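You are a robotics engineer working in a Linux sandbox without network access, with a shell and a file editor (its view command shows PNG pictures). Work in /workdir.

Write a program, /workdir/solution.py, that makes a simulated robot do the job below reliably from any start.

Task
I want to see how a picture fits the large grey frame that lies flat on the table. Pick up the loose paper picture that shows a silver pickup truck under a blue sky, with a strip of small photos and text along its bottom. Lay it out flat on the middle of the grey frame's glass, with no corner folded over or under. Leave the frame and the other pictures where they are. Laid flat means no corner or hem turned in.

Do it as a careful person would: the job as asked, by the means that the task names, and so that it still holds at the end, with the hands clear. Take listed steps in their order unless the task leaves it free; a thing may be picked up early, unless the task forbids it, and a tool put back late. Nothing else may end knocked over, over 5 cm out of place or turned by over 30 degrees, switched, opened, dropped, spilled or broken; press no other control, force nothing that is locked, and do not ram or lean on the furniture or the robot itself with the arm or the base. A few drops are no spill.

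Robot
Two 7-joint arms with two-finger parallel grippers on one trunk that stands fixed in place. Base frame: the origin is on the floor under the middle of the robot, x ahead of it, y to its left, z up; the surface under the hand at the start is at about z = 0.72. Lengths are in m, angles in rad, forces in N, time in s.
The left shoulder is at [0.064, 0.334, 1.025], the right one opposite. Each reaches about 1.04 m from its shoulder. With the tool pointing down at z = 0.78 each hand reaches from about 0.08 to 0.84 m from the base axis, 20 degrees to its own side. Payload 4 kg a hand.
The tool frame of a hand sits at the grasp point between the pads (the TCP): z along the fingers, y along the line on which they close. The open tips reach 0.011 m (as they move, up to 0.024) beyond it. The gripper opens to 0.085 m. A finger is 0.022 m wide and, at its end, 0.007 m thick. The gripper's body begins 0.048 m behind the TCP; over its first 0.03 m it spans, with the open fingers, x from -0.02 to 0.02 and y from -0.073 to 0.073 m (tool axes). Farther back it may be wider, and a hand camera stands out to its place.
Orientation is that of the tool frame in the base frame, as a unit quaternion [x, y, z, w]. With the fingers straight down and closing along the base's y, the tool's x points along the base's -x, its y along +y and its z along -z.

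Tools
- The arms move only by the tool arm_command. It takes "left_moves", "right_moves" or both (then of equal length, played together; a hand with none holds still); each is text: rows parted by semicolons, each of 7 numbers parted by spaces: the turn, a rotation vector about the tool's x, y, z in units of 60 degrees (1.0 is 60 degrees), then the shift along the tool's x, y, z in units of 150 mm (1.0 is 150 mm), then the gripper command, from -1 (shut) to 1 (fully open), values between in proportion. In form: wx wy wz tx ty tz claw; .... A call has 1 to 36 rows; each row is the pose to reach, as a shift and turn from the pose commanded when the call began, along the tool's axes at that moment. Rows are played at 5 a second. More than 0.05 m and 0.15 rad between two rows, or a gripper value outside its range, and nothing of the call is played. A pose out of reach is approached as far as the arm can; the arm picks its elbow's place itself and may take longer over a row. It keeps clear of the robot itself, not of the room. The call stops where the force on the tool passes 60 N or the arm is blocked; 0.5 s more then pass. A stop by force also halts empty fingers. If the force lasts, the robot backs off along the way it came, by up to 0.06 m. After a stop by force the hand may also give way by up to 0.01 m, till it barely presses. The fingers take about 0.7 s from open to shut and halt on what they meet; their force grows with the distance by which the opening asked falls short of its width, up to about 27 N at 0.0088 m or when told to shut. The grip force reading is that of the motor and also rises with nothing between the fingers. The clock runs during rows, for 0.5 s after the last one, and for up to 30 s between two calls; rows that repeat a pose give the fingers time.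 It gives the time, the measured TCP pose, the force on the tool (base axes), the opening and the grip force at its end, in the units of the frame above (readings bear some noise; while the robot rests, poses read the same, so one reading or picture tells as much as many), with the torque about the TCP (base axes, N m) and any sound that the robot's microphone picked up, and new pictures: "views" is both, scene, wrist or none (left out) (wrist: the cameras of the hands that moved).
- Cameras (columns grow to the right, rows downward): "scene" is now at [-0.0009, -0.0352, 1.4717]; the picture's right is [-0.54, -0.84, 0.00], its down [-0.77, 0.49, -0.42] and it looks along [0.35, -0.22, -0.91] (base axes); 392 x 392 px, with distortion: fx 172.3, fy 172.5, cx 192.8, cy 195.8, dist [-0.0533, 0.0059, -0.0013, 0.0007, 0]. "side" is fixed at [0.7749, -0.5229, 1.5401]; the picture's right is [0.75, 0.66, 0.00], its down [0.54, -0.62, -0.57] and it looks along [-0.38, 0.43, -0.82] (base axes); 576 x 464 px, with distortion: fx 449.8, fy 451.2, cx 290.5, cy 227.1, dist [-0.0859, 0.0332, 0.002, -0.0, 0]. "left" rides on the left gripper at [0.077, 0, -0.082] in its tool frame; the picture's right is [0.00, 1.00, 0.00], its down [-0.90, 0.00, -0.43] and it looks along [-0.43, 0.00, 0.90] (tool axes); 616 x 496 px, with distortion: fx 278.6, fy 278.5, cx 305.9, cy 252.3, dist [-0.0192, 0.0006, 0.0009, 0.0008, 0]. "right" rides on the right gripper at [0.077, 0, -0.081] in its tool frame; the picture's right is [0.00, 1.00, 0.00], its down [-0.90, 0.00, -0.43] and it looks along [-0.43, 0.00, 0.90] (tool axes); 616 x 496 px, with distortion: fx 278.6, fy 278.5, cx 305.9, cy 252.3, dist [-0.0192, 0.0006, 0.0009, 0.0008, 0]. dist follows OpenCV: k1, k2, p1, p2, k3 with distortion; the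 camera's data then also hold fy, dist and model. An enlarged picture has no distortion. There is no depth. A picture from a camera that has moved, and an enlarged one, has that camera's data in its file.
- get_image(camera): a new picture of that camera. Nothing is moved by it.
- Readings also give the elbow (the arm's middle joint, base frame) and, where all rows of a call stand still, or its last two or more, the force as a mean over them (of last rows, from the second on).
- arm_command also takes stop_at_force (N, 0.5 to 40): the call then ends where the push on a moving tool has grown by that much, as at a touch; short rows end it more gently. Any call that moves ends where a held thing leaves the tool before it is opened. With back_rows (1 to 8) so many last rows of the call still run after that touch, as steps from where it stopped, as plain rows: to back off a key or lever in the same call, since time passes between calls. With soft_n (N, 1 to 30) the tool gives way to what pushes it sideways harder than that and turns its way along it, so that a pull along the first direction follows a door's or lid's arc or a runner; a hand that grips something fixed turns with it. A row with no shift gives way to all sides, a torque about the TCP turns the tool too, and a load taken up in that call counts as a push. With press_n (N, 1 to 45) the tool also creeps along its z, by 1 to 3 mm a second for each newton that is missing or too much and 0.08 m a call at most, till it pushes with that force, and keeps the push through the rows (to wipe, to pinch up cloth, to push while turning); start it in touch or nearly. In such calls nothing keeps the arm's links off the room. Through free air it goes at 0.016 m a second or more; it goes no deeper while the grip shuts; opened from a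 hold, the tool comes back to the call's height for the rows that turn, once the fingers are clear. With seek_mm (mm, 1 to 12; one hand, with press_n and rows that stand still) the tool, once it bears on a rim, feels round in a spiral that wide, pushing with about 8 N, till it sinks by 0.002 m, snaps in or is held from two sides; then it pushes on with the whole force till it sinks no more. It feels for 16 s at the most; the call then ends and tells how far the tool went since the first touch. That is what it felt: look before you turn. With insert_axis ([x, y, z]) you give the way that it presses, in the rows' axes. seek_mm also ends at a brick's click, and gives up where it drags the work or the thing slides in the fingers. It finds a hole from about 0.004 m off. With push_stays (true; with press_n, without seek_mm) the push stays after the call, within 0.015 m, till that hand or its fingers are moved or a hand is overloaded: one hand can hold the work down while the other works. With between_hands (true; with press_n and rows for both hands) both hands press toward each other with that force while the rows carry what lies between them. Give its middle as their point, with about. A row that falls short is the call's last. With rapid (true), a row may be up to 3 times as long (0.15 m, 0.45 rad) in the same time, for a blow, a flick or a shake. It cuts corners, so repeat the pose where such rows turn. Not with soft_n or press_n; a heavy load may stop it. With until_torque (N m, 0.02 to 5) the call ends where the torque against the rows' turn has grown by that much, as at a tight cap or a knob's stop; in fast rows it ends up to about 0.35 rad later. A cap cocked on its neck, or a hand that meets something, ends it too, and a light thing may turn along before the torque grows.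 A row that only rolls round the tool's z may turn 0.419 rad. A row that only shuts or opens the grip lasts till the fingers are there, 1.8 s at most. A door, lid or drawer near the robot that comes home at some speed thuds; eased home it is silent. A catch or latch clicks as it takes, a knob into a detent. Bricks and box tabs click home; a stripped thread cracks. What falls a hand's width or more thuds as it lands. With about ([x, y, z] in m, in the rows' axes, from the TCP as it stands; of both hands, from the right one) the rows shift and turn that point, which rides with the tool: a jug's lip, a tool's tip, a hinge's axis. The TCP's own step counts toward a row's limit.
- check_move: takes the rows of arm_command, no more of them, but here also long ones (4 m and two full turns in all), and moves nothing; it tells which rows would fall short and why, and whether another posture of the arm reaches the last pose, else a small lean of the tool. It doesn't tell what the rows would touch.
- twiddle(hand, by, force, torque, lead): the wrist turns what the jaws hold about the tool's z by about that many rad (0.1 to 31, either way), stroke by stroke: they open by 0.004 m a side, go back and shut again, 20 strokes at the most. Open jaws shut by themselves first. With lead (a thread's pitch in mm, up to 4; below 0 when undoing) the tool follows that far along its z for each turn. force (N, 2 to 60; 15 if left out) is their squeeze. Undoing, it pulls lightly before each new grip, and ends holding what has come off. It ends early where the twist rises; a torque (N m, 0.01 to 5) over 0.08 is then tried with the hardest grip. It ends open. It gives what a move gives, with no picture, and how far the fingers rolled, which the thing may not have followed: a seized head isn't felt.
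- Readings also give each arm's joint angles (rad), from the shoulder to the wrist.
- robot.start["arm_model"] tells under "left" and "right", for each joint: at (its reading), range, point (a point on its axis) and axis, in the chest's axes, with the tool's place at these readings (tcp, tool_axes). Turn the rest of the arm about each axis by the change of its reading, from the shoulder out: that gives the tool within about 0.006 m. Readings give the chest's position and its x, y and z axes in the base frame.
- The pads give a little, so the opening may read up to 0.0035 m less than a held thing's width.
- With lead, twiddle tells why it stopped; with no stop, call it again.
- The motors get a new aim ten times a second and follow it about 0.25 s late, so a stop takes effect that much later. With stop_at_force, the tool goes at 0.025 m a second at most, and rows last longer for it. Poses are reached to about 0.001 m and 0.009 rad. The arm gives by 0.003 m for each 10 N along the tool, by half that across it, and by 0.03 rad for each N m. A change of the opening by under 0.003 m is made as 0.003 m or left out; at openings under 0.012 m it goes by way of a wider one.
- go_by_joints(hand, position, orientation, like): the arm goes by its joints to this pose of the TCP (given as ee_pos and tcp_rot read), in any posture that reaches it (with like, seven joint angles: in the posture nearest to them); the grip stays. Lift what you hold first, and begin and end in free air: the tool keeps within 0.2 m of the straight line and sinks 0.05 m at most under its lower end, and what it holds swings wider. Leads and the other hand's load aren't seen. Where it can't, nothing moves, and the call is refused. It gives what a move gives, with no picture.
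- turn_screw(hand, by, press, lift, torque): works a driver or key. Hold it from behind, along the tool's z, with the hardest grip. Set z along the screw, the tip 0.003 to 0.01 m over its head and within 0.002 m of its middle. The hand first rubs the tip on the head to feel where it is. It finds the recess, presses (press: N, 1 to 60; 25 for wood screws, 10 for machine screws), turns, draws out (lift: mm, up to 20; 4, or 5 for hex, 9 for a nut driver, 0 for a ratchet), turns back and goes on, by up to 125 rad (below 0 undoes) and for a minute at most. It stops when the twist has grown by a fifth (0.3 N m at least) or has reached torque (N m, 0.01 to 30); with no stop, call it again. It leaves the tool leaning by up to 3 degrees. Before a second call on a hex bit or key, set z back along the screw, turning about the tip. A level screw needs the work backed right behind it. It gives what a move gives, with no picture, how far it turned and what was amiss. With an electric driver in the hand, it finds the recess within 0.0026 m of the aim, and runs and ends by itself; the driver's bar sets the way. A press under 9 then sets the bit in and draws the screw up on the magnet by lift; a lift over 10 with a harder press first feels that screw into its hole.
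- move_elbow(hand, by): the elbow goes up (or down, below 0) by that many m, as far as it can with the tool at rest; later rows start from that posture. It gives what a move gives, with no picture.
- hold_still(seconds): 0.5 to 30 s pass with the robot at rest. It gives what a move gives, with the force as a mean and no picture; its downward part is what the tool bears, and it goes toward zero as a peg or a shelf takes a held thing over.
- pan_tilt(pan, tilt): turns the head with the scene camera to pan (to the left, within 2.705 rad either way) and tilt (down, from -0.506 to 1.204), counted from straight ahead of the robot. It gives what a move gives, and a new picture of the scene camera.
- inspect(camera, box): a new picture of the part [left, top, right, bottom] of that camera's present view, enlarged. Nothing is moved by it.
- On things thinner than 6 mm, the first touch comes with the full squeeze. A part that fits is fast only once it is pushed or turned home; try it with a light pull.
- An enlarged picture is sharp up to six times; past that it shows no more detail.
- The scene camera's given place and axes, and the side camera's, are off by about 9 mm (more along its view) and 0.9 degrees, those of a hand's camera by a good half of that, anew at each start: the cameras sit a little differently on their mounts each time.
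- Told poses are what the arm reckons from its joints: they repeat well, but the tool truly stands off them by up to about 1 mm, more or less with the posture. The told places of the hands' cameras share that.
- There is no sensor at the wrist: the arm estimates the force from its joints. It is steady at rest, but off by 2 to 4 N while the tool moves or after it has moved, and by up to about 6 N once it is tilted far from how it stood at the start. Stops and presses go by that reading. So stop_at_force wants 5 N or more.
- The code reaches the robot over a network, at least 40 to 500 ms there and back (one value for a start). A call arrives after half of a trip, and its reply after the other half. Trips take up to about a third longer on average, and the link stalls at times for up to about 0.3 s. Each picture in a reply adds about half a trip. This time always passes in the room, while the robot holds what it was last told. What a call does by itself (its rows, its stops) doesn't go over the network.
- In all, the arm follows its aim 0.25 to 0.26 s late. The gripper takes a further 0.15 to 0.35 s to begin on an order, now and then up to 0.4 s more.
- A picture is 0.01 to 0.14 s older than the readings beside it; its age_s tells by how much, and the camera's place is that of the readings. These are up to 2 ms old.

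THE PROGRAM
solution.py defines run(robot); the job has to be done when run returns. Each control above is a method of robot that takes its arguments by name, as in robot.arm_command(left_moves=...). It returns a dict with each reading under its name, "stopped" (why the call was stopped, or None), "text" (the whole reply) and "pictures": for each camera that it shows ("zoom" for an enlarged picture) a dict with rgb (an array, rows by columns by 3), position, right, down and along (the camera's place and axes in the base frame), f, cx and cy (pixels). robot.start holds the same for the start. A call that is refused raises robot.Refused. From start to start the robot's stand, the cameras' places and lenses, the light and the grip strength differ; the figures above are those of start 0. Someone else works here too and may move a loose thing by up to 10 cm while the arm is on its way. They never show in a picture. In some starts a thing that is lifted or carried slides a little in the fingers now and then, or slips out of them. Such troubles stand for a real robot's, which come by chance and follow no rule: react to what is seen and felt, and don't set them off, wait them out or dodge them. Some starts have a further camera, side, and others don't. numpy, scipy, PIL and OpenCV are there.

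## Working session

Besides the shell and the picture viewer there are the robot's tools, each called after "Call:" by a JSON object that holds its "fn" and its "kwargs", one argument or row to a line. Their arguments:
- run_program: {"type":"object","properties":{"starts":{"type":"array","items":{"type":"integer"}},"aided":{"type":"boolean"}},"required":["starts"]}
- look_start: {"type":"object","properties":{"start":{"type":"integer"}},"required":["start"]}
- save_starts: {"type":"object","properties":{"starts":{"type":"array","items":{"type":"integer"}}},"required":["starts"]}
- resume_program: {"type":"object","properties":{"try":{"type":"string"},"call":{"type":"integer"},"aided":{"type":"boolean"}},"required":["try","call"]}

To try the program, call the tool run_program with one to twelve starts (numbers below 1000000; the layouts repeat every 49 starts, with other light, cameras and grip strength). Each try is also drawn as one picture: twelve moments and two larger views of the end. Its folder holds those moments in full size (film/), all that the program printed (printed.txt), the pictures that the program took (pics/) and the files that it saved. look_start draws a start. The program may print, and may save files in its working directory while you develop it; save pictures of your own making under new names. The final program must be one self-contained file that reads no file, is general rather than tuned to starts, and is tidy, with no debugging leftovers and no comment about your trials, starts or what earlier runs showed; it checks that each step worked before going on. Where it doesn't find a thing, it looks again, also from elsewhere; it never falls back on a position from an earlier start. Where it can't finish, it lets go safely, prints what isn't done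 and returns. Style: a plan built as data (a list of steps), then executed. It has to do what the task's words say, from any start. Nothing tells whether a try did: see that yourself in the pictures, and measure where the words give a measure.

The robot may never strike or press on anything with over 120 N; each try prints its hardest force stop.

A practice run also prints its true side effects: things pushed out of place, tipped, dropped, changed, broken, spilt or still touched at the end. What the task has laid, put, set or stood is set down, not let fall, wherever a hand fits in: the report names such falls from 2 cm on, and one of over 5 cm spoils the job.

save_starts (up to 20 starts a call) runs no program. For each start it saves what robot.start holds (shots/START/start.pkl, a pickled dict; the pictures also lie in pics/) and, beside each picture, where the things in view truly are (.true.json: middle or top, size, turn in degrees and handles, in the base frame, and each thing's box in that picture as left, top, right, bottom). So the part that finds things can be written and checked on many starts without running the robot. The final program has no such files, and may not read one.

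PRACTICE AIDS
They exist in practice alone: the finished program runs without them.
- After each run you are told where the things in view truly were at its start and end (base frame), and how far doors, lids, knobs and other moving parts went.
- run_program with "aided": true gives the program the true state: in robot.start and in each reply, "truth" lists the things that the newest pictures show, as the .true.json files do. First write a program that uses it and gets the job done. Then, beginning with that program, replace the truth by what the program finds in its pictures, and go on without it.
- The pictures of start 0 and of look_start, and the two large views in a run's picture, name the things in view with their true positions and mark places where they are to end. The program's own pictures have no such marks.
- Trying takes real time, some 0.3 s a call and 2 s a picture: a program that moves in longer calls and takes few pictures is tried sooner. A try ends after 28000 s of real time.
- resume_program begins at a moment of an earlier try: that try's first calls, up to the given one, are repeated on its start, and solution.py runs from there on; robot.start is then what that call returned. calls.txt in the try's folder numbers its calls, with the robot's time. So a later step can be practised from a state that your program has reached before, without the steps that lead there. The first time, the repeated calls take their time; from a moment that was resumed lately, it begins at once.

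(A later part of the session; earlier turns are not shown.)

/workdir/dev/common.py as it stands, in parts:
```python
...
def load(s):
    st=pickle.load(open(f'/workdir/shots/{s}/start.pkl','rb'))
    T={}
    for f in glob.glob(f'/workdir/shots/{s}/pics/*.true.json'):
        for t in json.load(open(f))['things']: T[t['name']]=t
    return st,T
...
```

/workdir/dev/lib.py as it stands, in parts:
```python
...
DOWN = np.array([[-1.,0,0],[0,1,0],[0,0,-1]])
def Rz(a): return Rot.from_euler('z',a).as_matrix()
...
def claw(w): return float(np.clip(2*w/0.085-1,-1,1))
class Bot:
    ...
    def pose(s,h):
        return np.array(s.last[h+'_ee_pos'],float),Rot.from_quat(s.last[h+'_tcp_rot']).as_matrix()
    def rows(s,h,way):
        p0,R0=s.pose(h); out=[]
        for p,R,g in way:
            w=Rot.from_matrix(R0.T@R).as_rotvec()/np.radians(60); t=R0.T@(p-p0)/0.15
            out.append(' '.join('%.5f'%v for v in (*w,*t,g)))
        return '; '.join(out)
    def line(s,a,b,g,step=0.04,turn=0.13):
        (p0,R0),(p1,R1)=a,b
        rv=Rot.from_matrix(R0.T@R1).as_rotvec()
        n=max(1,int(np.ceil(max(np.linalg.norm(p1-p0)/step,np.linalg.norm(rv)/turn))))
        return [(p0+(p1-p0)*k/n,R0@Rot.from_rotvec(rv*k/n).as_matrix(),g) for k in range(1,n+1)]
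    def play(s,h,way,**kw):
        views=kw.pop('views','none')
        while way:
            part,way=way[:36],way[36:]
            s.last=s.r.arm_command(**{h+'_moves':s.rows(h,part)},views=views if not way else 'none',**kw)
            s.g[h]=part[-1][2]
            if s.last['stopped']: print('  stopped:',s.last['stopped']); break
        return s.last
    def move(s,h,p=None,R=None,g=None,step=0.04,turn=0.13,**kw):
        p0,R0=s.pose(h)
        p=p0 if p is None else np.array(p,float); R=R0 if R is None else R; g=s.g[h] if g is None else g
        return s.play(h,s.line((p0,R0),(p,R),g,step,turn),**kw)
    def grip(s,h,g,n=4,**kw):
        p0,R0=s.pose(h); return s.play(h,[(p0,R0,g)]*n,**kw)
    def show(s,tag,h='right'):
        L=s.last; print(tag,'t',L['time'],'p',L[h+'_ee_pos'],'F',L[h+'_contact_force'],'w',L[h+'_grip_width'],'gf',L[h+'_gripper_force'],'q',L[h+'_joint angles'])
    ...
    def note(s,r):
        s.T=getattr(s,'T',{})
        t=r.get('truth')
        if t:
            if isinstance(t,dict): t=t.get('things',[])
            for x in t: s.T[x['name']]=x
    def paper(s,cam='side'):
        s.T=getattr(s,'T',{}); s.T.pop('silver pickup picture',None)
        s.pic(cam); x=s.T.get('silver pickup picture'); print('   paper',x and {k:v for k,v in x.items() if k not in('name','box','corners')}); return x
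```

```bash
cd /workdir; cat > dev/sheet.py <<'E'
import sys,cv2,glob,numpy as np,os
d=sys.argv[1]
if d=='last': d=sorted(glob.glob('/workdir/runs/*'))[-1]
pat=sys.argv[2] if len(sys.argv)>2 else ''
W=int(sys.argv[3]) if len(sys.argv)>3 else 460
lo=int(sys.argv[4]) if len(sys.argv)>4 else 1
hi=int(sys.argv[5]) if len(sys.argv)>5 else 9999
fs=[f for f in sorted(glob.glob(d+'/pics/*.png')) if lo<=int(os.path.basename(f)[:3])<=hi and any(p in os.path.basename(f) for p in pat.split(','))]
H=int(W*0.8); ims=[]
for f in fs:
    im=cv2.resize(cv2.imread(f),(W,H),interpolation=cv2.INTER_AREA); cv2.putText(im,os.path.basename(f)[:-4],(4,16),0,0.55,(0,255,255),1); ims.append(im)
n=max(1,min(len(ims),1400//W))
while len(ims)%n: ims.append(ims[0]*0)
cv2.imwrite('/workdir/dev/o.png',np.vstack([np.hstack(ims[i:i+n]) for i in range(0,len(ims),n)]))
E
python3 dev/sheet.py last; cat $(ls -d runs/* | tail -1)/printed.txt
```

```text
  stopped: stopped in row 10 (right hand): the force on the tool changed by as much as was asked; the commanded pose now lies on the row's line, as far along as the tool got
touch t 5.7 p [0.3803, -0.4497, 0.7313] F [-2.0, -0.5, -1.3] w 0.0853 gf 0.1 q [0.234, 0.867, 0.859, 2.238, -1.236, 0.658, -1.581]
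slid t 7.7 p [0.3511, -0.4793, 0.7311] F [1.0, -1.1, 6.8] w 0.0855 gf 1.1 q [0.112, 0.852, 0.848, 2.286, -1.285, 0.634, -1.391]
   paper {'centre': [0.351, -0.479, 0.721], 'top_z': 0.725, 'own_corners': [[0.243, -0.599, 0.72], [0.438, -0.614, 0.72], [0.458, -0.36, 0.72], [0.264, -0.345, 0.72]], 'lies_open': 1.0}
slid t 13.2 p [0.2503, -0.5996, 0.7315] F [0.1, 0.0, 5.0] w 0.0853 gf 1.0 q [-0.349, 0.867, 0.874, 2.272, -1.271, 0.656, -0.85]
   paper {'centre': [0.25, -0.6, 0.72], 'top_z': 0.721, 'own_corners': [[0.153, -0.728, 0.717], [0.348, -0.727, 0.72], [0.347, -0.472, 0.72], [0.152, -0.473, 0.718]], 'lies_open': 1.0}
   paper {'centre': [0.249, -0.6, 0.72], 'top_z': 0.721, 'own_corners': [[0.152, -0.728, 0.717], [0.347, -0.727, 0.72], [0.347, -0.472, 0.72], [0.152, -0.473, 0.718]], 'lies_open': 1.0}
side view t 24.4 p [0.1501, -0.9001, 0.8107] F [0.6, 0.0, 0.3] w 0.0853 gf 0.0 q [-1.456, 1.403, 0.382, 0.229, -0.513, 2.053, -0.487]
   paper {'centre': [0.249, -0.6, 0.72], 'top_z': 0.721, 'own_corners': [[0.152, -0.728, 0.717], [0.347, -0.727, 0.72], [0.347, -0.472, 0.72], [0.152, -0.473, 0.718]], 'lies_open': 1.0}
```

View /workdir/dev/o.png

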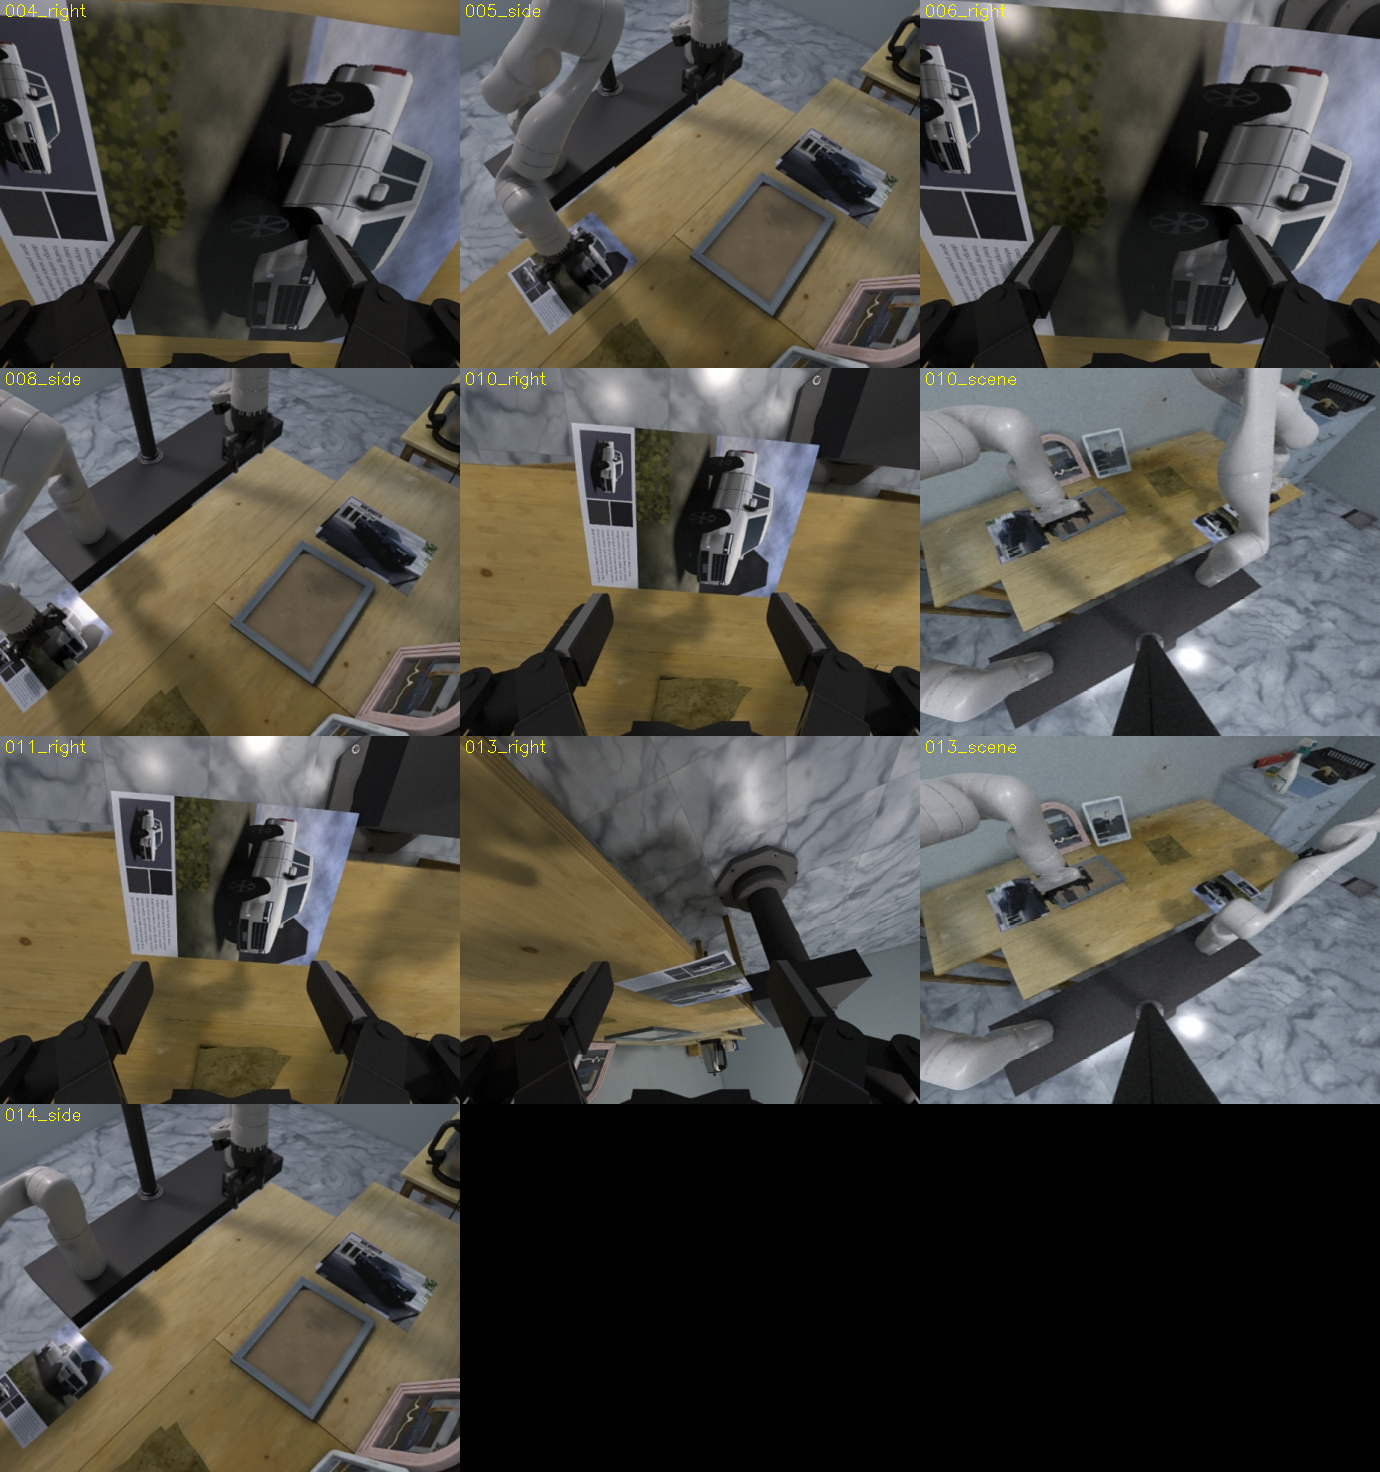

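```bash
cd /workdir; cat runs/006_start0/calls.txt; cat > dev/kin.py <<'E'
import numpy as np,pickle
from scipy.spatial.transform import Rotation as Rot
from scipy.optimize import least_squares
st=pickle.load(open('/workdir/shots/0/start.pkl','rb'))
def fk(q,h='right'):
    m=st['arm_model'][h]; R=np.eye(3); t=np.zeros(3); pts=[]
    for i in range(7):
        a=np.array(m['axis'][i]); a/=np.linalg.norm(a); p=np.array(m['point'][i])
        pts.append(R@p+t+[0,0,1.0246])
        Ri=Rot.from_rotvec(a*(q[i]-m['at'][i])).as_matrix()
        t=t+R@(p-Ri@p); R=R@Ri
    return R@np.array(m['tcp'])+t+[0,0,1.0246], R@np.array(m['tool_axes']).T, np.array(pts)
def ik(p,R,q0,h='right',w=0.01):
    rg=np.array(st['arm_model'][h]['range'])
    def f(q):
        a,B,_=fk(q,h); return np.r_[(a-p)*3,Rot.from_matrix(B@R.T).as_rotvec(),w*(q-q0)]
    r=least_squares(f,np.clip(q0,rg[:,0]+.01,rg[:,1]-.01),bounds=(rg[:,0],rg[:,1])); return r.x,np.linalg.norm(r.fun[:6])
def side(th,yaw=0,s=-1):
    z=np.array([np.cos(th),0,-np.sin(th)]); y=s*np.array([np.sin(th),0,np.cos(th)])
    return Rot.from_euler('z',yaw).as_matrix()@np.c_[np.cross(y,z),y,z]
if __name__=='__main__':
    np.set_printoptions(precision=2,suppress=True,linewidth=160)
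    print(fk([-0.349, 0.867, 0.874, 2.272, -1.271, 0.656, -0.85])[:2])
    q0=np.array([-0.349, 0.867, 0.874, 2.272, -1.271, 0.656, -0.85])
    for th in (20,35,45):
      for p in ([0.165,-0.62,0.72],[0.265,-0.62,0.72],[0.165,-0.70,0.72],[0.57,-0.1,0.76],[0.67,-0.1,0.76]):
        for qq in ([-1.5,0.5,0,2.2,0,0.5,0],[0.5,0.5,0,2.2,0,-0.5,0]):
            if (p[1]<-0.3)!=(qq[0]<0): continue
            q,e=ik(np.array(p),side(np.radians(th)),np.array(qq)); print(th,p,q,'%.3f'%e,fk(q)[2][3],fk(q)[2][5])
E
python3 dev/kin.py
```

```text
1 2.9 s arm_command
2 5.7 s arm_command
3 7.7 s arm_command
4 8.2 s get_image
5 13.2 s arm_command
6 13.7 s get_image
7 16.2 s arm_command
8 17.9 s arm_command
9 18.5 s get_image
10 21.3 s arm_command
11 24.4 s arm_command
12 25.1 s get_image
(array([ 0.25, -0.6 ,  0.73]), array([[-1.  , -0.08, -0.  ],
       [-0.08,  1.  , -0.  ],
       [ 0.  , -0.  , -1.  ]]))
20 [0.165, -0.62, 0.72] [-2.71  1.55 -0.72  2.01 -0.14  0.6   0.86] 0.000 [-0.33 -0.5   1.04] [-0.13 -0.62  0.83]
20 [0.265, -0.62, 0.72] [-2.58  1.72 -0.87  2.13  0.09  0.27  0.57] 0.000 [-0.3  -0.55  0.97] [-0.03 -0.62  0.83]
20 [0.165, -0.7, 0.72] [-2.55  1.52 -0.73  1.8  -0.28  0.74  0.86] 0.000 [-0.29 -0.56  1.05] [-0.13 -0.7   0.83]
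20 [0.57, -0.1, 0.76] [ 0.49  1.29 -0.39  2.16 -0.68 -1.67 -1.45] 0.000 [ 0.42 -0.14  1.14] [ 0.28 -0.1   0.87]
20 [0.67, -0.1, 0.76] [ 0.34  1.26 -0.39  1.93 -0.55 -1.42 -1.25] 0.000 [ 0.44 -0.2   1.16] [ 0.38 -0.1   0.87]
35 [0.165, -0.62, 0.72] [-2.62  1.38 -0.77  2.17  0.01  0.34  0.58] 0.000 [-0.3  -0.53  1.11] [-0.09 -0.62  0.9 ]
35 [0.265, -0.62, 0.72] [-1.82  1.15 -0.1   2.28 -1.6   0.84  1.93] 0.001 [-0.04 -0.7   1.2 ] [ 0.01 -0.62  0.9 ]
35 [0.165, -0.7, 0.72] [-2.48  1.34 -0.76  1.94 -0.16  0.5   0.64] 0.000 [-0.27 -0.58  1.12] [-0.09 -0.7   0.9 ]
35 [0.57, -0.1, 0.76] [ 0.48  1.05 -0.33  2.16 -0.76 -1.18 -1.36] 0.000 [ 0.38 -0.17  1.24] [ 0.32 -0.1   0.94]
35 [0.67, -0.1, 0.76] [ 0.34  1.06 -0.33  1.9  -0.72 -0.96 -1.15] 0.000 [ 0.41 -0.21  1.23] [ 0.42 -0.1   0.94]
45 [0.165, -0.62, 0.72] [-2.5   1.23 -0.75  2.26  0.08  0.19  0.38] 0.000 [-0.26 -0.56  1.17] [-0.05 -0.62  0.94]
45 [0.265, -0.62, 0.72] [-2.2   1.27 -0.78  2.32  0.19 -0.1   0.06] 0.000 [-0.18 -0.65  1.15] [ 0.05 -0.62  0.94]
45 [0.165, -0.7, 0.72] [-2.38  1.21 -0.74  2.02 -0.11  0.37  0.48] 0.000 [-0.23 -0.6   1.18] [-0.05 -0.7   0.94]
45 [0.57, -0.1, 0.76] [ 0.45  0.92 -0.29  2.1  -0.87 -0.85 -1.21] 0.000 [ 0.36 -0.19  1.28] [ 0.35 -0.1   0.98]
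45 [0.67, -0.1, 0.76] [ 0.36  0.97 -0.25  1.82 -0.93 -0.64 -0.96] 0.000 [ 0.39 -0.21  1.26] [ 0.45 -0.1   0.98]
```

```bash
cd /workdir; cat >> dev/lib.py <<'E'
def side(th,yaw=0):
    z=np.array([np.cos(th),0,-np.sin(th)]); y=-np.array([np.sin(th),0,np.cos(th)])
    return Rz(yaw)@np.c_[np.cross(y,z),y,z]
E
cat > dev/e3.py <<'E'
def run(robot):
    b=Bot(robot); b.note(robot.start)
    th=np.radians(30); R=side(th); z=R[:,2]
    b.move('left',[0.45,0.25,0.95],Rz(-1.2)@DOWN)
    tip=np.array([0.183,-0.60,0.722]); g=tip-0.024*z
    b.move('right',[0.2,-0.62,0.92],Rz(np.pi/2)@DOWN,g=claw(0.04)); b.show('turned')
    b.move('right',g+[-0.07,0,0.08],R,views='both'); b.show('pre')
    b.move('right',g+[-0.07,0,0.0],R,step=0.02,views='wrist'); b.show('pre')
    b.move('right',g,R,step=0.01,views='wrist'); b.show('in')
    b.paper()
    b.grip('right',-1,views='wrist'); b.show('shut')
    b.paper()
    b.move('right',g+[0.03,0,0.05],step=0.01,views='wrist'); b.show('lift')
    b.paper()
    b.move('right',g+[0.13,0.05,0.12],step=0.015,views='wrist'); b.show('lift')
    b.paper()
    b.move('right',g+[0.25,0.25,0.22],step=0.02,views='both'); b.show('lift')
    b.paper()
    b.paper('left')
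E
cat dev/lib.py dev/e3.py > solution.py
```

```text
(no output)
```

Call:
{"fn": "resume_program", "kwargs": {
  "try": "runs/006_start0",
  "call": 8,
  "aided": true
}}

```text
start 0: the program ran to its end; ended at 46 s after 15 calls; force stops 0; side effects: silver print is still touched; picture: runs/007_start0/film.png
truly, at the start (base frame, m): silver pickup picture middle [0.38, -0.45, 0.72], its own corners [[0.272, -0.569, 0.72], [0.466, -0.586, 0.72], [0.488, -0.332, 0.72], [0.294, -0.315, 0.72]], 100% lying open; grey frame recess top [0.655, -0.1, 0.728], turned 93.0 degrees; rag middle [0.645, -0.56, 0.722], its own corners [[0.554, -0.457, 0.721], [0.535, -0.487, 0.723], [0.751, -0.496, 0.724], [0.762, -0.49, 0.721]], 50% lying open; large picture frame middle [0.655, -0.1, 0.727], turned 93.0 degrees; grey frame glass middle [0.655, -0.1, 0.727], turned 93.0 degrees; spotted backing board middle [0.655, -0.1, 0.724], turned 93.0 degrees; picture frame middle [0.887, -0.374, 0.834], turned -99.0 degrees; white frame pane middle [0.891, -0.375, 0.831], turned -99.0 degrees; two pickups picture middle [0.892, -0.375, 0.831], its own corners [[0.862, -0.286, 0.73], [0.837, -0.451, 0.73], [0.922, -0.464, 0.932], [0.947, -0.299, 0.932]], 41% lying open
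truly, at the end (base frame, m): silver pickup picture middle [0.35, -0.556, 0.781], its own corners [[0.27, -0.684, 0.835], [0.427, -0.683, 0.72], [0.423, -0.428, 0.72], [0.268, -0.431, 0.838]], 79% lying open; grey frame recess top [0.655, -0.1, 0.728], turned 93.0 degrees; purple brochure page middle [0.685, 0.212, 0.72], its own corners [[0.536, 0.118, 0.72], [0.826, 0.106, 0.72], [0.834, 0.305, 0.72], [0.545, 0.318, 0.721]], 100% lying open; black pickup picture middle [0.696, 0.207, 0.721], its own corners [[0.548, 0.102, 0.72], [0.845, 0.102, 0.72], [0.845, 0.312, 0.72], [0.548, 0.312, 0.721]], 100% lying open; rag middle [0.645, -0.56, 0.722], its own corners [[0.554, -0.457, 0.721], [0.535, -0.487, 0.723], [0.751, -0.496, 0.724], [0.762, -0.49, 0.721]], 50% lying open
turned t 25.2 p [0.2004, -0.6203, 0.9203] F [-1.0, -1.0, -1.5] w 0.0405 gf 0.1 q [-0.342, 0.278, 0.97, 2.11, -0.298, 0.894, -0.089]
pre t 28.2 p [0.0922, -0.5994, 0.8144] F [0.0, -0.4, -2.5] w 0.0405 gf 0.0 q [-2.061, 0.934, 0.319, 2.161, -0.941, 1.297, 1.682]
pre t 30.4 p [0.0923, -0.6, 0.7326] F [-0.2, -0.9, -0.5] w 0.0405 gf 0.1 q [-2.089, 1.157, 0.267, 2.087, -1.035, 1.204, 1.805]
in t 32.7 p [0.1621, -0.5998, 0.7342] F [-3.0, -1.3, -0.9] w 0.0405 gf 0.0 q [-1.983, 1.155, 0.173, 2.208, -1.204, 1.1, 1.861]
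   paper {'centre': [0.249, -0.6, 0.72], 'top_z': 0.721, 'own_corners': [[0.152, -0.728, 0.717], [0.347, -0.727, 0.72], [0.346, -0.472, 0.72], [0.152, -0.473, 0.718]], 'lies_open': 1.0}
shut t 35.6 p [0.1616, -0.6001, 0.7344] F [-2.9, -1.3, -1.2] w 0.0013 gf 26.4 q [-1.984, 1.154, 0.175, 2.208, -1.204, 1.1, 1.861]
   paper {'centre': [0.254, -0.6, 0.722], 'top_z': 0.735, 'own_corners': [[0.157, -0.727, 0.729], [0.352, -0.727, 0.72], [0.351, -0.472, 0.72], [0.156, -0.473, 0.73]], 'lies_open': 1.0}
lift t 38.3 p [0.1924, -0.5996, 0.7842] F [-1.8, -0.7, 1.2] w 0.0013 gf 27.3 q [-1.92, 1.009, 0.15, 2.306, -1.234, 1.098, 1.796]
   paper {'centre': [0.277, -0.6, 0.742], 'top_z': 0.785, 'own_corners': [[0.187, -0.727, 0.777], [0.37, -0.727, 0.72], [0.37, -0.472, 0.72], [0.187, -0.473, 0.78]], 'lies_open': 0.95}
lift t 42.7 p [0.2782, -0.5573, 0.8442] F [-0.4, -0.9, -1.9] w 0.0013 gf 27.3 q [-2.459, 1.218, -1.005, 2.534, -1.789, 0.089, 2.018]
   paper {'centre': [0.35, -0.557, 0.781], 'top_z': 0.847, 'own_corners': [[0.268, -0.683, 0.834], [0.426, -0.684, 0.72], [0.424, -0.429, 0.72], [0.268, -0.431, 0.837]], 'lies_open': 0.8}
lift t 44.6 p [0.2786, -0.5572, 0.8448] F [-0.1, -0.6, -1.6] w 0.0013 gf 26.7 q [-2.482, 1.258, -1.061, 2.525, -1.998, 0.019, 2.218]
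   paper {'centre': [0.35, -0.556, 0.781], 'top_z': 0.848, 'own_corners': [[0.27, -0.684, 0.835], [0.427, -0.683, 0.72], [0.423, -0.428, 0.72], [0.268, -0.431, 0.838]], 'lies_open': 0.79}
   paper {'centre': [0.35, -0.556, 0.781], 'top_z': 0.848, 'own_corners': [[0.27, -0.684, 0.835], [0.427, -0.683, 0.72], [0.423, -0.428, 0.72], [0.268, -0.431, 0.838]], 'lies_open': 0.8}
```

```bash
cd /workdir; python3 dev/sheet.py last
```

```text
(no output)
```

View /workdir/dev/o.png

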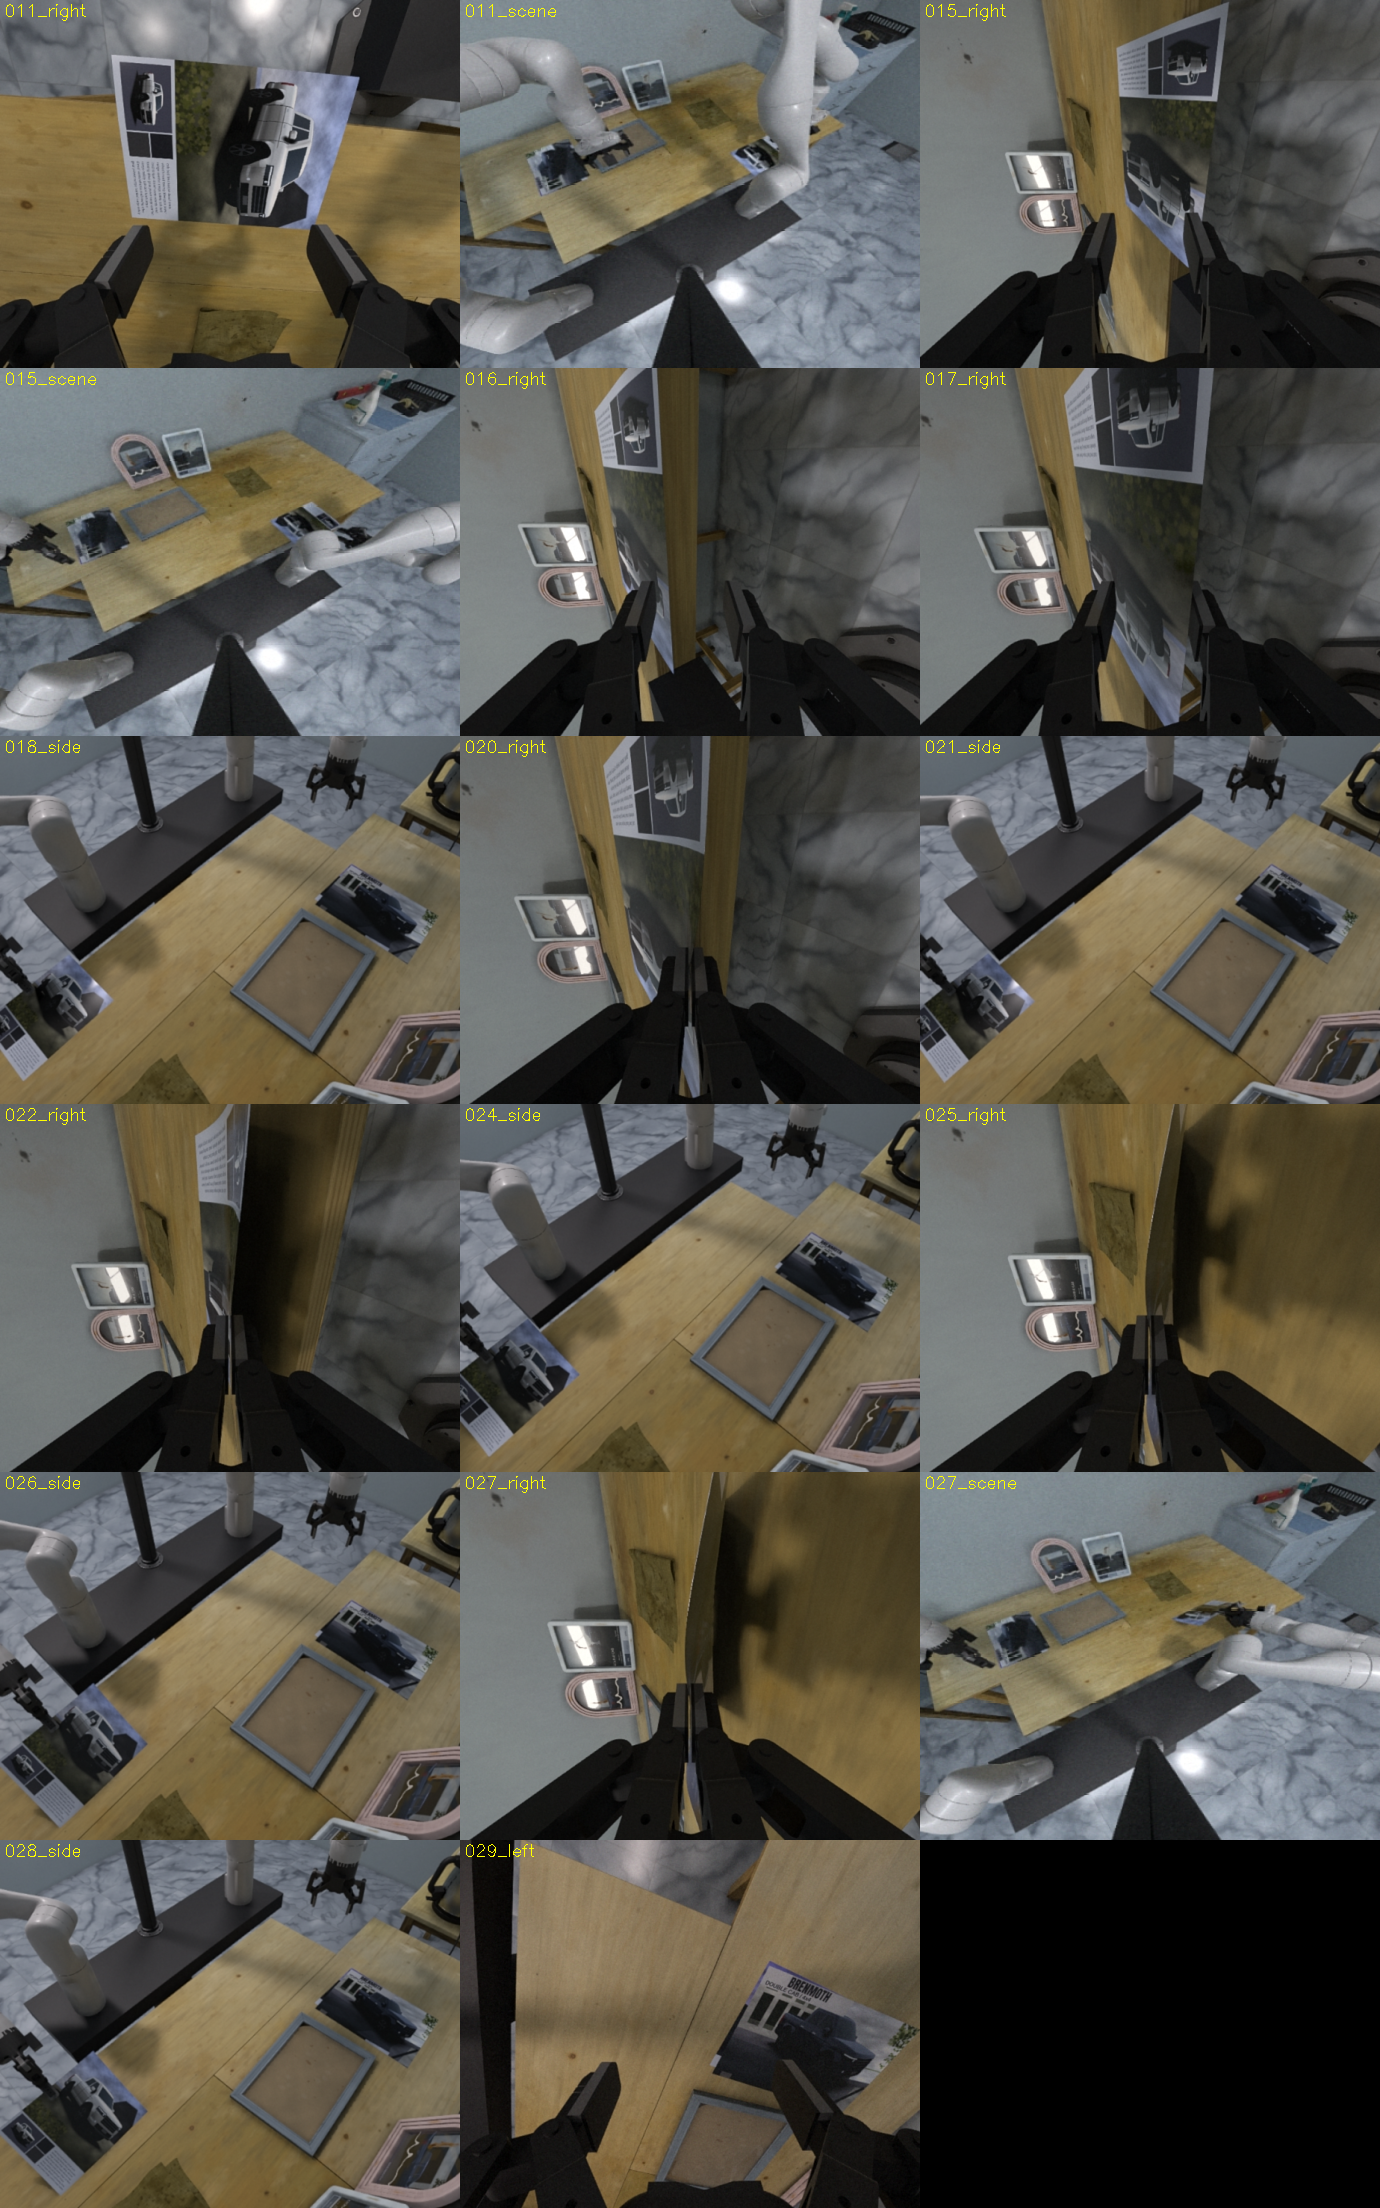

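```bash
cd /workdir; cat >> dev/lib.py <<'E'
def joints(b,h,p,R,like):
    b.last=b.r.go_by_joints(hand=h,position=[float(v) for v in p],orientation=[float(v) for v in Rot.from_matrix(R).as_quat()],like=like)
def through(b,h,poses,step=0.025,turn=0.1,**kw):
    a=b.pose(h); way=[]
    for q in poses: way+=b.line(a,q,b.g[h],step,turn); a=q
    return b.play(h,way,**kw)
E
cat > dev/e4.py <<'E'
def run(robot):
    b=Bot(robot); b.note(robot.start); D=np.radians
    R=side(D(20)); z=R[:,2]
    b.move('left',[0.45,0.25,0.95],Rz(-1.2)@DOWN)
    tip=np.array([0.180,-0.60,0.722]); g=tip-0.024*z
    b.move('right',[0.2,-0.62,0.92],g=claw(0.04))
    joints(b,'right',g+[-0.06,0,0.12],R,[-2.0,1.15,0.17,2.2,1.94,-1.1,-1.28]); b.show('pre')
    through(b,'right',[(g+[-0.06,0,0],R),(g,R)],step=0.015); b.show('in')
    b.grip('right',-1,n=2); b.show('shut')
    through(b,'right',[(g+[0.02,0,0.04],R),(np.array([0.24,-0.60,0.86]),side(D(20),D(15)))],step=0.015); b.show('lift')
    b.paper('right')
    poses=[(np.array([0.32,-0.52,0.86]),side(D(20),D(55))),(np.array([0.45,-0.3,0.86]),side(D(20),D(62))),(np.array([0.55,-0.11,0.86]),side(D(25),D(55))),(np.array([0.58,-0.105,0.86]),side(D(30),D(3)))]
    print(robot.check_move(right_moves=b.rows('right',[(p,R,-1) for p,R in poses]))['text'])
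    for q in poses:
        through(b,'right',[q]); b.show('carry'); b.paper()
    b.paper('right')
    R=side(D(35),D(3)); z=R[:,2]; u=np.array([np.cos(D(3)),np.sin(D(3)),0])
    tip=np.array([0.655,-0.1,0.748])-u*(0.0975-0.027); g=tip-0.024*z
    through(b,'right',[(g+[0.005,0,0.04],side(D(30),D(3)))],step=0.015); b.show('down'); b.paper()
    through(b,'right',[(g,R)],step=0.008); b.show('down'); b.paper('right')
    b.grip('right',claw(0.016),n=2); b.show('open'); b.paper('right')
    through(b,'right',[(g-0.02*u,R)],step=0.005); b.show('back'); b.paper('right')
    through(b,'right',[(g-0.05*u+[0,0,0.003],R)],step=0.005); b.show('back'); b.paper('right')
    b.paper()
E
cat dev/lib.py dev/e4.py > solution.py
```

```text
(no output)
```

Call:
{"fn": "resume_program", "kwargs": {
  "try": "runs/006_start0",
  "call": 8,
  "aided": true
}}

```text
start 0: the program ran to its end; ended at 70 s after 28 calls; force stops 0; side effects: silver print is still touched; picture: runs/008_start0/film.png
truly, at the start (base frame, m): silver pickup picture middle [0.38, -0.45, 0.72], its own corners [[0.272, -0.569, 0.72], [0.466, -0.586, 0.72], [0.488, -0.332, 0.72], [0.294, -0.315, 0.72]], 100% lying open; grey frame recess top [0.655, -0.1, 0.728], turned 93.0 degrees; rag middle [0.645, -0.56, 0.722], its own corners [[0.554, -0.457, 0.721], [0.535, -0.487, 0.723], [0.751, -0.496, 0.724], [0.762, -0.49, 0.721]], 50% lying open; large picture frame middle [0.655, -0.1, 0.727], turned 93.0 degrees; grey frame glass middle [0.655, -0.1, 0.727], turned 93.0 degrees; spotted backing board middle [0.655, -0.1, 0.724], turned 93.0 degrees; picture frame middle [0.887, -0.374, 0.834], turned -99.0 degrees; white frame pane middle [0.891, -0.375, 0.831], turned -99.0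 degrees; two pickups picture middle [0.892, -0.375, 0.831], its own corners [[0.862, -0.286, 0.73], [0.837, -0.451, 0.73], [0.922, -0.464, 0.932], [0.947, -0.299, 0.932]], 41% lying open
truly, at the end (base frame, m): silver pickup picture middle [0.522, -0.111, 0.748], its own corners [[0.54, -0.217, 0.826], [0.456, -0.243, 0.72], [0.439, 0.011, 0.72], [0.527, -0.004, 0.826]], 64% lying open; grey frame recess top [0.655, -0.1, 0.728], turned 93.0 degrees; large picture frame middle [0.655, -0.1, 0.727], turned 93.0 degrees; grey frame glass middle [0.655, -0.1, 0.727], turned 93.0 degrees; spotted backing board middle [0.655, -0.1, 0.724], turned 93.0 degrees; purple brochure page middle [0.685, 0.212, 0.72], its own corners [[0.536, 0.118, 0.72], [0.826, 0.106, 0.72], [0.834, 0.305, 0.72], [0.545, 0.318, 0.721]], 100% lying open; black pickup picture middle [0.696, 0.207, 0.721], its own corners [[0.548, 0.102, 0.72], [0.845, 0.102, 0.72], [0.845, 0.312, 0.72], [0.548, 0.312, 0.721]], 100% lying open; arched picture frame middle [0.951, -0.151, 0.845], turned -90.0 degrees; pink frame pane middle [0.956, -0.151, 0.842], turned -90.0 degrees; arched pickup picture middle [0.952, -0.151, 0.832], its own corners [[0.913, -0.068, 0.741], [0.913, -0.235, 0.741], [0.987, -0.218, 0.912], [0.987, -0.085, 0.912]], 52% lying open
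897, -0.745, -1.302]
   paper {'centre': [0.551, -0.095, 0.79], 'top_z': 0.873, 'own_corners': [[0.655, -0.185, 0.864], [0.575, -0.229, 0.737], [0.434, -0.018, 0.72], [0.45, -0.035, 0.873]], 'lies_open': 0.44}
carry t 56.7 p [0.5797, -0.1054, 0.8605] F [-0.2, 0.0, -0.9] w 0.0015 gf 27.0 q [0.311, 0.866, -0.534, 2.244, -0.778, -1.23, -1.161]
   paper {'centre': [0.581, -0.108, 0.789], 'top_z': 0.872, 'own_corners': [[0.591, -0.234, 0.87], [0.527, -0.238, 0.727], [0.514, 0.017, 0.727], [0.579, 0.019, 0.872]], 'lies_open': 0.49}
   paper {'centre': [0.582, -0.108, 0.789], 'top_z': 0.871, 'own_corners': [[0.591, -0.235, 0.87], [0.527, -0.238, 0.727], [0.514, 0.017, 0.727], [0.579, 0.019, 0.871]], 'lies_open': 0.49}
down t 59.5 p [0.5695, -0.1048, 0.8006] F [-2.0, -0.4, -1.4] w 0.0015 gf 26.7 q [0.358, 1.044, -0.482, 2.246, -0.691, -1.37, -1.274]
   paper {'centre': [0.58, -0.107, 0.755], 'top_z': 0.814, 'own_corners': [[0.582, -0.234, 0.814], [0.52, -0.238, 0.742], [0.506, 0.016, 0.743], [0.569, 0.02, 0.813]], 'lies_open': 0.57}
down t 61.8 p [0.5651, -0.1047, 0.7621] F [0.3, -1.1, -0.6] w 0.0015 gf 26.9 q [0.339, 1.089, -0.478, 2.21, -0.686, -1.286, -1.255]
   paper {'centre': [0.567, -0.108, 0.746], 'top_z': 0.812, 'own_corners': [[0.593, -0.217, 0.812], [0.5, -0.242, 0.745], [0.48, 0.012, 0.747], [0.582, 0.005, 0.811]], 'lies_open': 0.66}
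open t 64.1 p [0.5653, -0.1045, 0.7627] F [0.2, -1.6, -0.4] w 0.0155 gf 0.0 q [0.339, 1.087, -0.48, 2.21, -0.686, -1.285, -1.255]
   paper {'centre': [0.569, -0.108, 0.748], 'top_z': 0.818, 'own_corners': [[0.608, -0.215, 0.818], [0.5, -0.242, 0.744], [0.48, 0.012, 0.746], [0.595, 0.005, 0.817]], 'lies_open': 0.67}
back t 66.4 p [0.5447, -0.1056, 0.7617] F [-1.1, -1.7, -0.2] w 0.0155 gf 0.0 q [0.367, 1.098, -0.487, 2.258, -0.7, -1.342, -1.297]
   paper {'centre': [0.55, -0.109, 0.749], 'top_z': 0.82, 'own_corners': [[0.59, -0.214, 0.82], [0.479, -0.242, 0.74], [0.459, 0.012, 0.741], [0.577, 0.001, 0.819]], 'lies_open': 0.68}
back t 68.9 p [0.515, -0.1078, 0.7644] F [0.6, -2.6, -2.7] w 0.0155 gf 0.2 q [0.415, 1.112, -0.503, 2.332, -0.737, -1.426, -1.361]
   paper {'centre': [0.522, -0.111, 0.748], 'top_z': 0.826, 'own_corners': [[0.54, -0.217, 0.826], [0.456, -0.243, 0.72], [0.438, 0.011, 0.72], [0.526, -0.004, 0.825]], 'lies_open': 0.64}
   paper {'centre': [0.522, -0.111, 0.748], 'top_z': 0.826, 'own_corners': [[0.54, -0.217, 0.826], [0.456, -0.243, 0.72], [0.439, 0.011, 0.72], [0.527, -0.004, 0.826]], 'lies_open': 0.64}
```

```bash
cd /workdir; cat $(ls -d runs/* | tail -1)/printed.txt | cut -c1-260; python3 dev/sheet.py last '' 350 12
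```

```text
pre t 35.1 p [0.0976, -0.6002, 0.85] F [1.1, -1.7, -0.8] w 0.0405 gf 0.2 q [-2.124, 0.967, 0.281, 2.11, 2.251, -1.45, -1.484]
in t 38.4 p [0.1578, -0.6003, 0.7305] F [-0.6, -0.5, -1.5] w 0.0405 gf 0.1 q [-2.072, 1.292, 0.145, 2.082, 2.039, -1.232, -1.286]
shut t 40.2 p [0.1573, -0.5993, 0.7299] F [-0.4, 0.1, -1.7] w 0.0015 gf 26.9 q [-2.073, 1.293, 0.147, 2.084, 2.039, -1.232, -1.283]
lift t 43.4 p [0.2398, -0.6005, 0.8604] F [0.3, 0.0, -1.1] w 0.0015 gf 27.0 q [-1.812, 0.92, 0.066, 2.147, 2.119, -1.306, -1.606]
   paper {'centre': [0.305, -0.585, 0.798], 'top_z': 0.867, 'own_corners': [[0.271, -0.725, 0.866], [0.393, -0.694, 0.72], [0.33, -0.447, 0.72], [0.207, -0.478, 0.866]], 'lies_open': 0.68}
every row is in reach
carry t 46.6 p [0.3203, -0.5194, 0.8596] F [-1.4, 1.9, -0.7] w 0.0015 gf 26.8 q [-1.398, 0.965, -0.061, 1.876, 2.4, -1.403, -1.834]
   paper {'centre': [0.36, -0.465, 0.797], 'top_z': 0.867, 'own_corners': [[0.424, -0.595, 0.864], [0.498, -0.489, 0.72], [0.288, -0.344, 0.72], [0.217, -0.448, 0.867]], 'lies_open': 0.68}
carry t 50.3 p [0.4493, -0.2999, 0.8612] F [-0.3, 0.4, -0.8] w 0.0015 gf 27.0 q [-0.995, 0.967, -0.353, 2.196, 1.923, -0.955, -1.681]
   paper {'centre': [0.482, -0.244, 0.804], 'top_z': 0.881, 'own_corners': [[0.563, -0.356, 0.881], [0.585, -0.311, 0.72], [0.403, -0.134, 0.721], [0.336, -0.246, 0.853]], 'lies_open': 0.54}
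carry t 53.4 p [0.5502, -0.11, 0.8598] F [-0.8, 1.5, -0.8] w 0.0015 gf 26.5 q [-0.435, 0.951, -0.553, 2.232, 0.897, -0.745, -1.302]
   paper {'centre': [0.551, -0.095, 0.79], 'top_z': 0.873, 'own_corners': [[0.655, -0.185, 0.864], [0.575, -0.229, 0.737], [0.434, -0.018, 0.72], [0.45, -0.035, 0.873]], 'lies_open': 0.44}
carry t 56.7 p [0.5797, -0.1054, 0.8605] F [-0.2, 0.0, -0.9] w 0.0015 gf 27.0 q [0.311, 0.866, -0.534, 2.244, -0.778, -1.23, -1.161]
   paper {'centre': [0.581, -0.108, 0.789], 'top_z': 0.872, 'own_corners': [[0.591, -0.234, 0.87], [0.527, -0.238, 0.727], [0.514, 0.017, 0.727], [0.579, 0.019, 0.872]], 'lies_open': 0.49}
   paper {'centre': [0.582, -0.108, 0.789], 'top_z': 0.871, 'own_corners': [[0.591, -0.235, 0.87], [0.527, -0.238, 0.727], [0.514, 0.017, 0.727], [0.579, 0.019, 0.871]], 'lies_open': 0.49}
down t 59.5 p [0.5695, -0.1048, 0.8006] F [-2.0, -0.4, -1.4] w 0.0015 gf 26.7 q [0.358, 1.044, -0.482, 2.246, -0.691, -1.37, -1.274]
   paper {'centre': [0.58, -0.107, 0.755], 'top_z': 0.814, 'own_corners': [[0.582, -0.234, 0.814], [0.52, -0.238, 0.742], [0.506, 0.016, 0.743], [0.569, 0.02, 0.813]], 'lies_open': 0.57}
down t 61.8 p [0.5651, -0.1047, 0.7621] F [0.3, -1.1, -0.6] w 0.0015 gf 26.9 q [0.339, 1.089, -0.478, 2.21, -0.686, -1.286, -1.255]
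   paper {'centre': [0.567, -0.108, 0.746], 'top_z': 0.812, 'own_corners': [[0.593, -0.217, 0.812], [0.5, -0.242, 0.745], [0.48, 0.012, 0.747], [0.582, 0.005, 0.811]], 'lies_open': 0.66}
open t 64.1 p [0.5653, -0.1045, 0.7627] F [0.2, -1.6, -0.4] w 0.0155 gf 0.0 q [0.339, 1.087, -0.48, 2.21, -0.686, -1.285, -1.255]
   paper {'centre': [0.569, -0.108, 0.748], 'top_z': 0.818, 'own_corners': [[0.608, -0.215, 0.818], [0.5, -0.242, 0.744], [0.48, 0.012, 0.746], [0.595, 0.005, 0.817]], 'lies_open': 0.67}
back t 66.4 p [0.5447, -0.1056, 0.7617] F [-1.1, -1.7, -0.2] w 0.0155 gf 0.0 q [0.367, 1.098, -0.487, 2.258, -0.7, -1.342, -1.297]
   paper {'centre': [0.55, -0.109, 0.749], 'top_z': 0.82, 'own_corners': [[0.59, -0.214, 0.82], [0.479, -0.242, 0.74], [0.459, 0.012, 0.741], [0.577, 0.001, 0.819]], 'lies_open': 0.68}
back t 68.9 p [0.515, -0.1078, 0.7644] F [0.6, -2.6, -2.7] w 0.0155 gf 0.2 q [0.415, 1.112, -0.503, 2.332, -0.737, -1.426, -1.361]
   paper {'centre': [0.522, -0.111, 0.748], 'top_z': 0.826, 'own_corners': [[0.54, -0.217, 0.826], [0.456, -0.243, 0.72], [0.438, 0.011, 0.72], [0.526, -0.004, 0.825]], 'lies_open': 0.64}
   paper {'centre': [0.522, -0.111, 0.748], 'top_z': 0.826, 'own_corners': [[0.54, -0.217, 0.826], [0.456, -0.243, 0.72], [0.439, 0.011, 0.72], [0.527, -0.004, 0.826]], 'lies_open': 0.64}
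```

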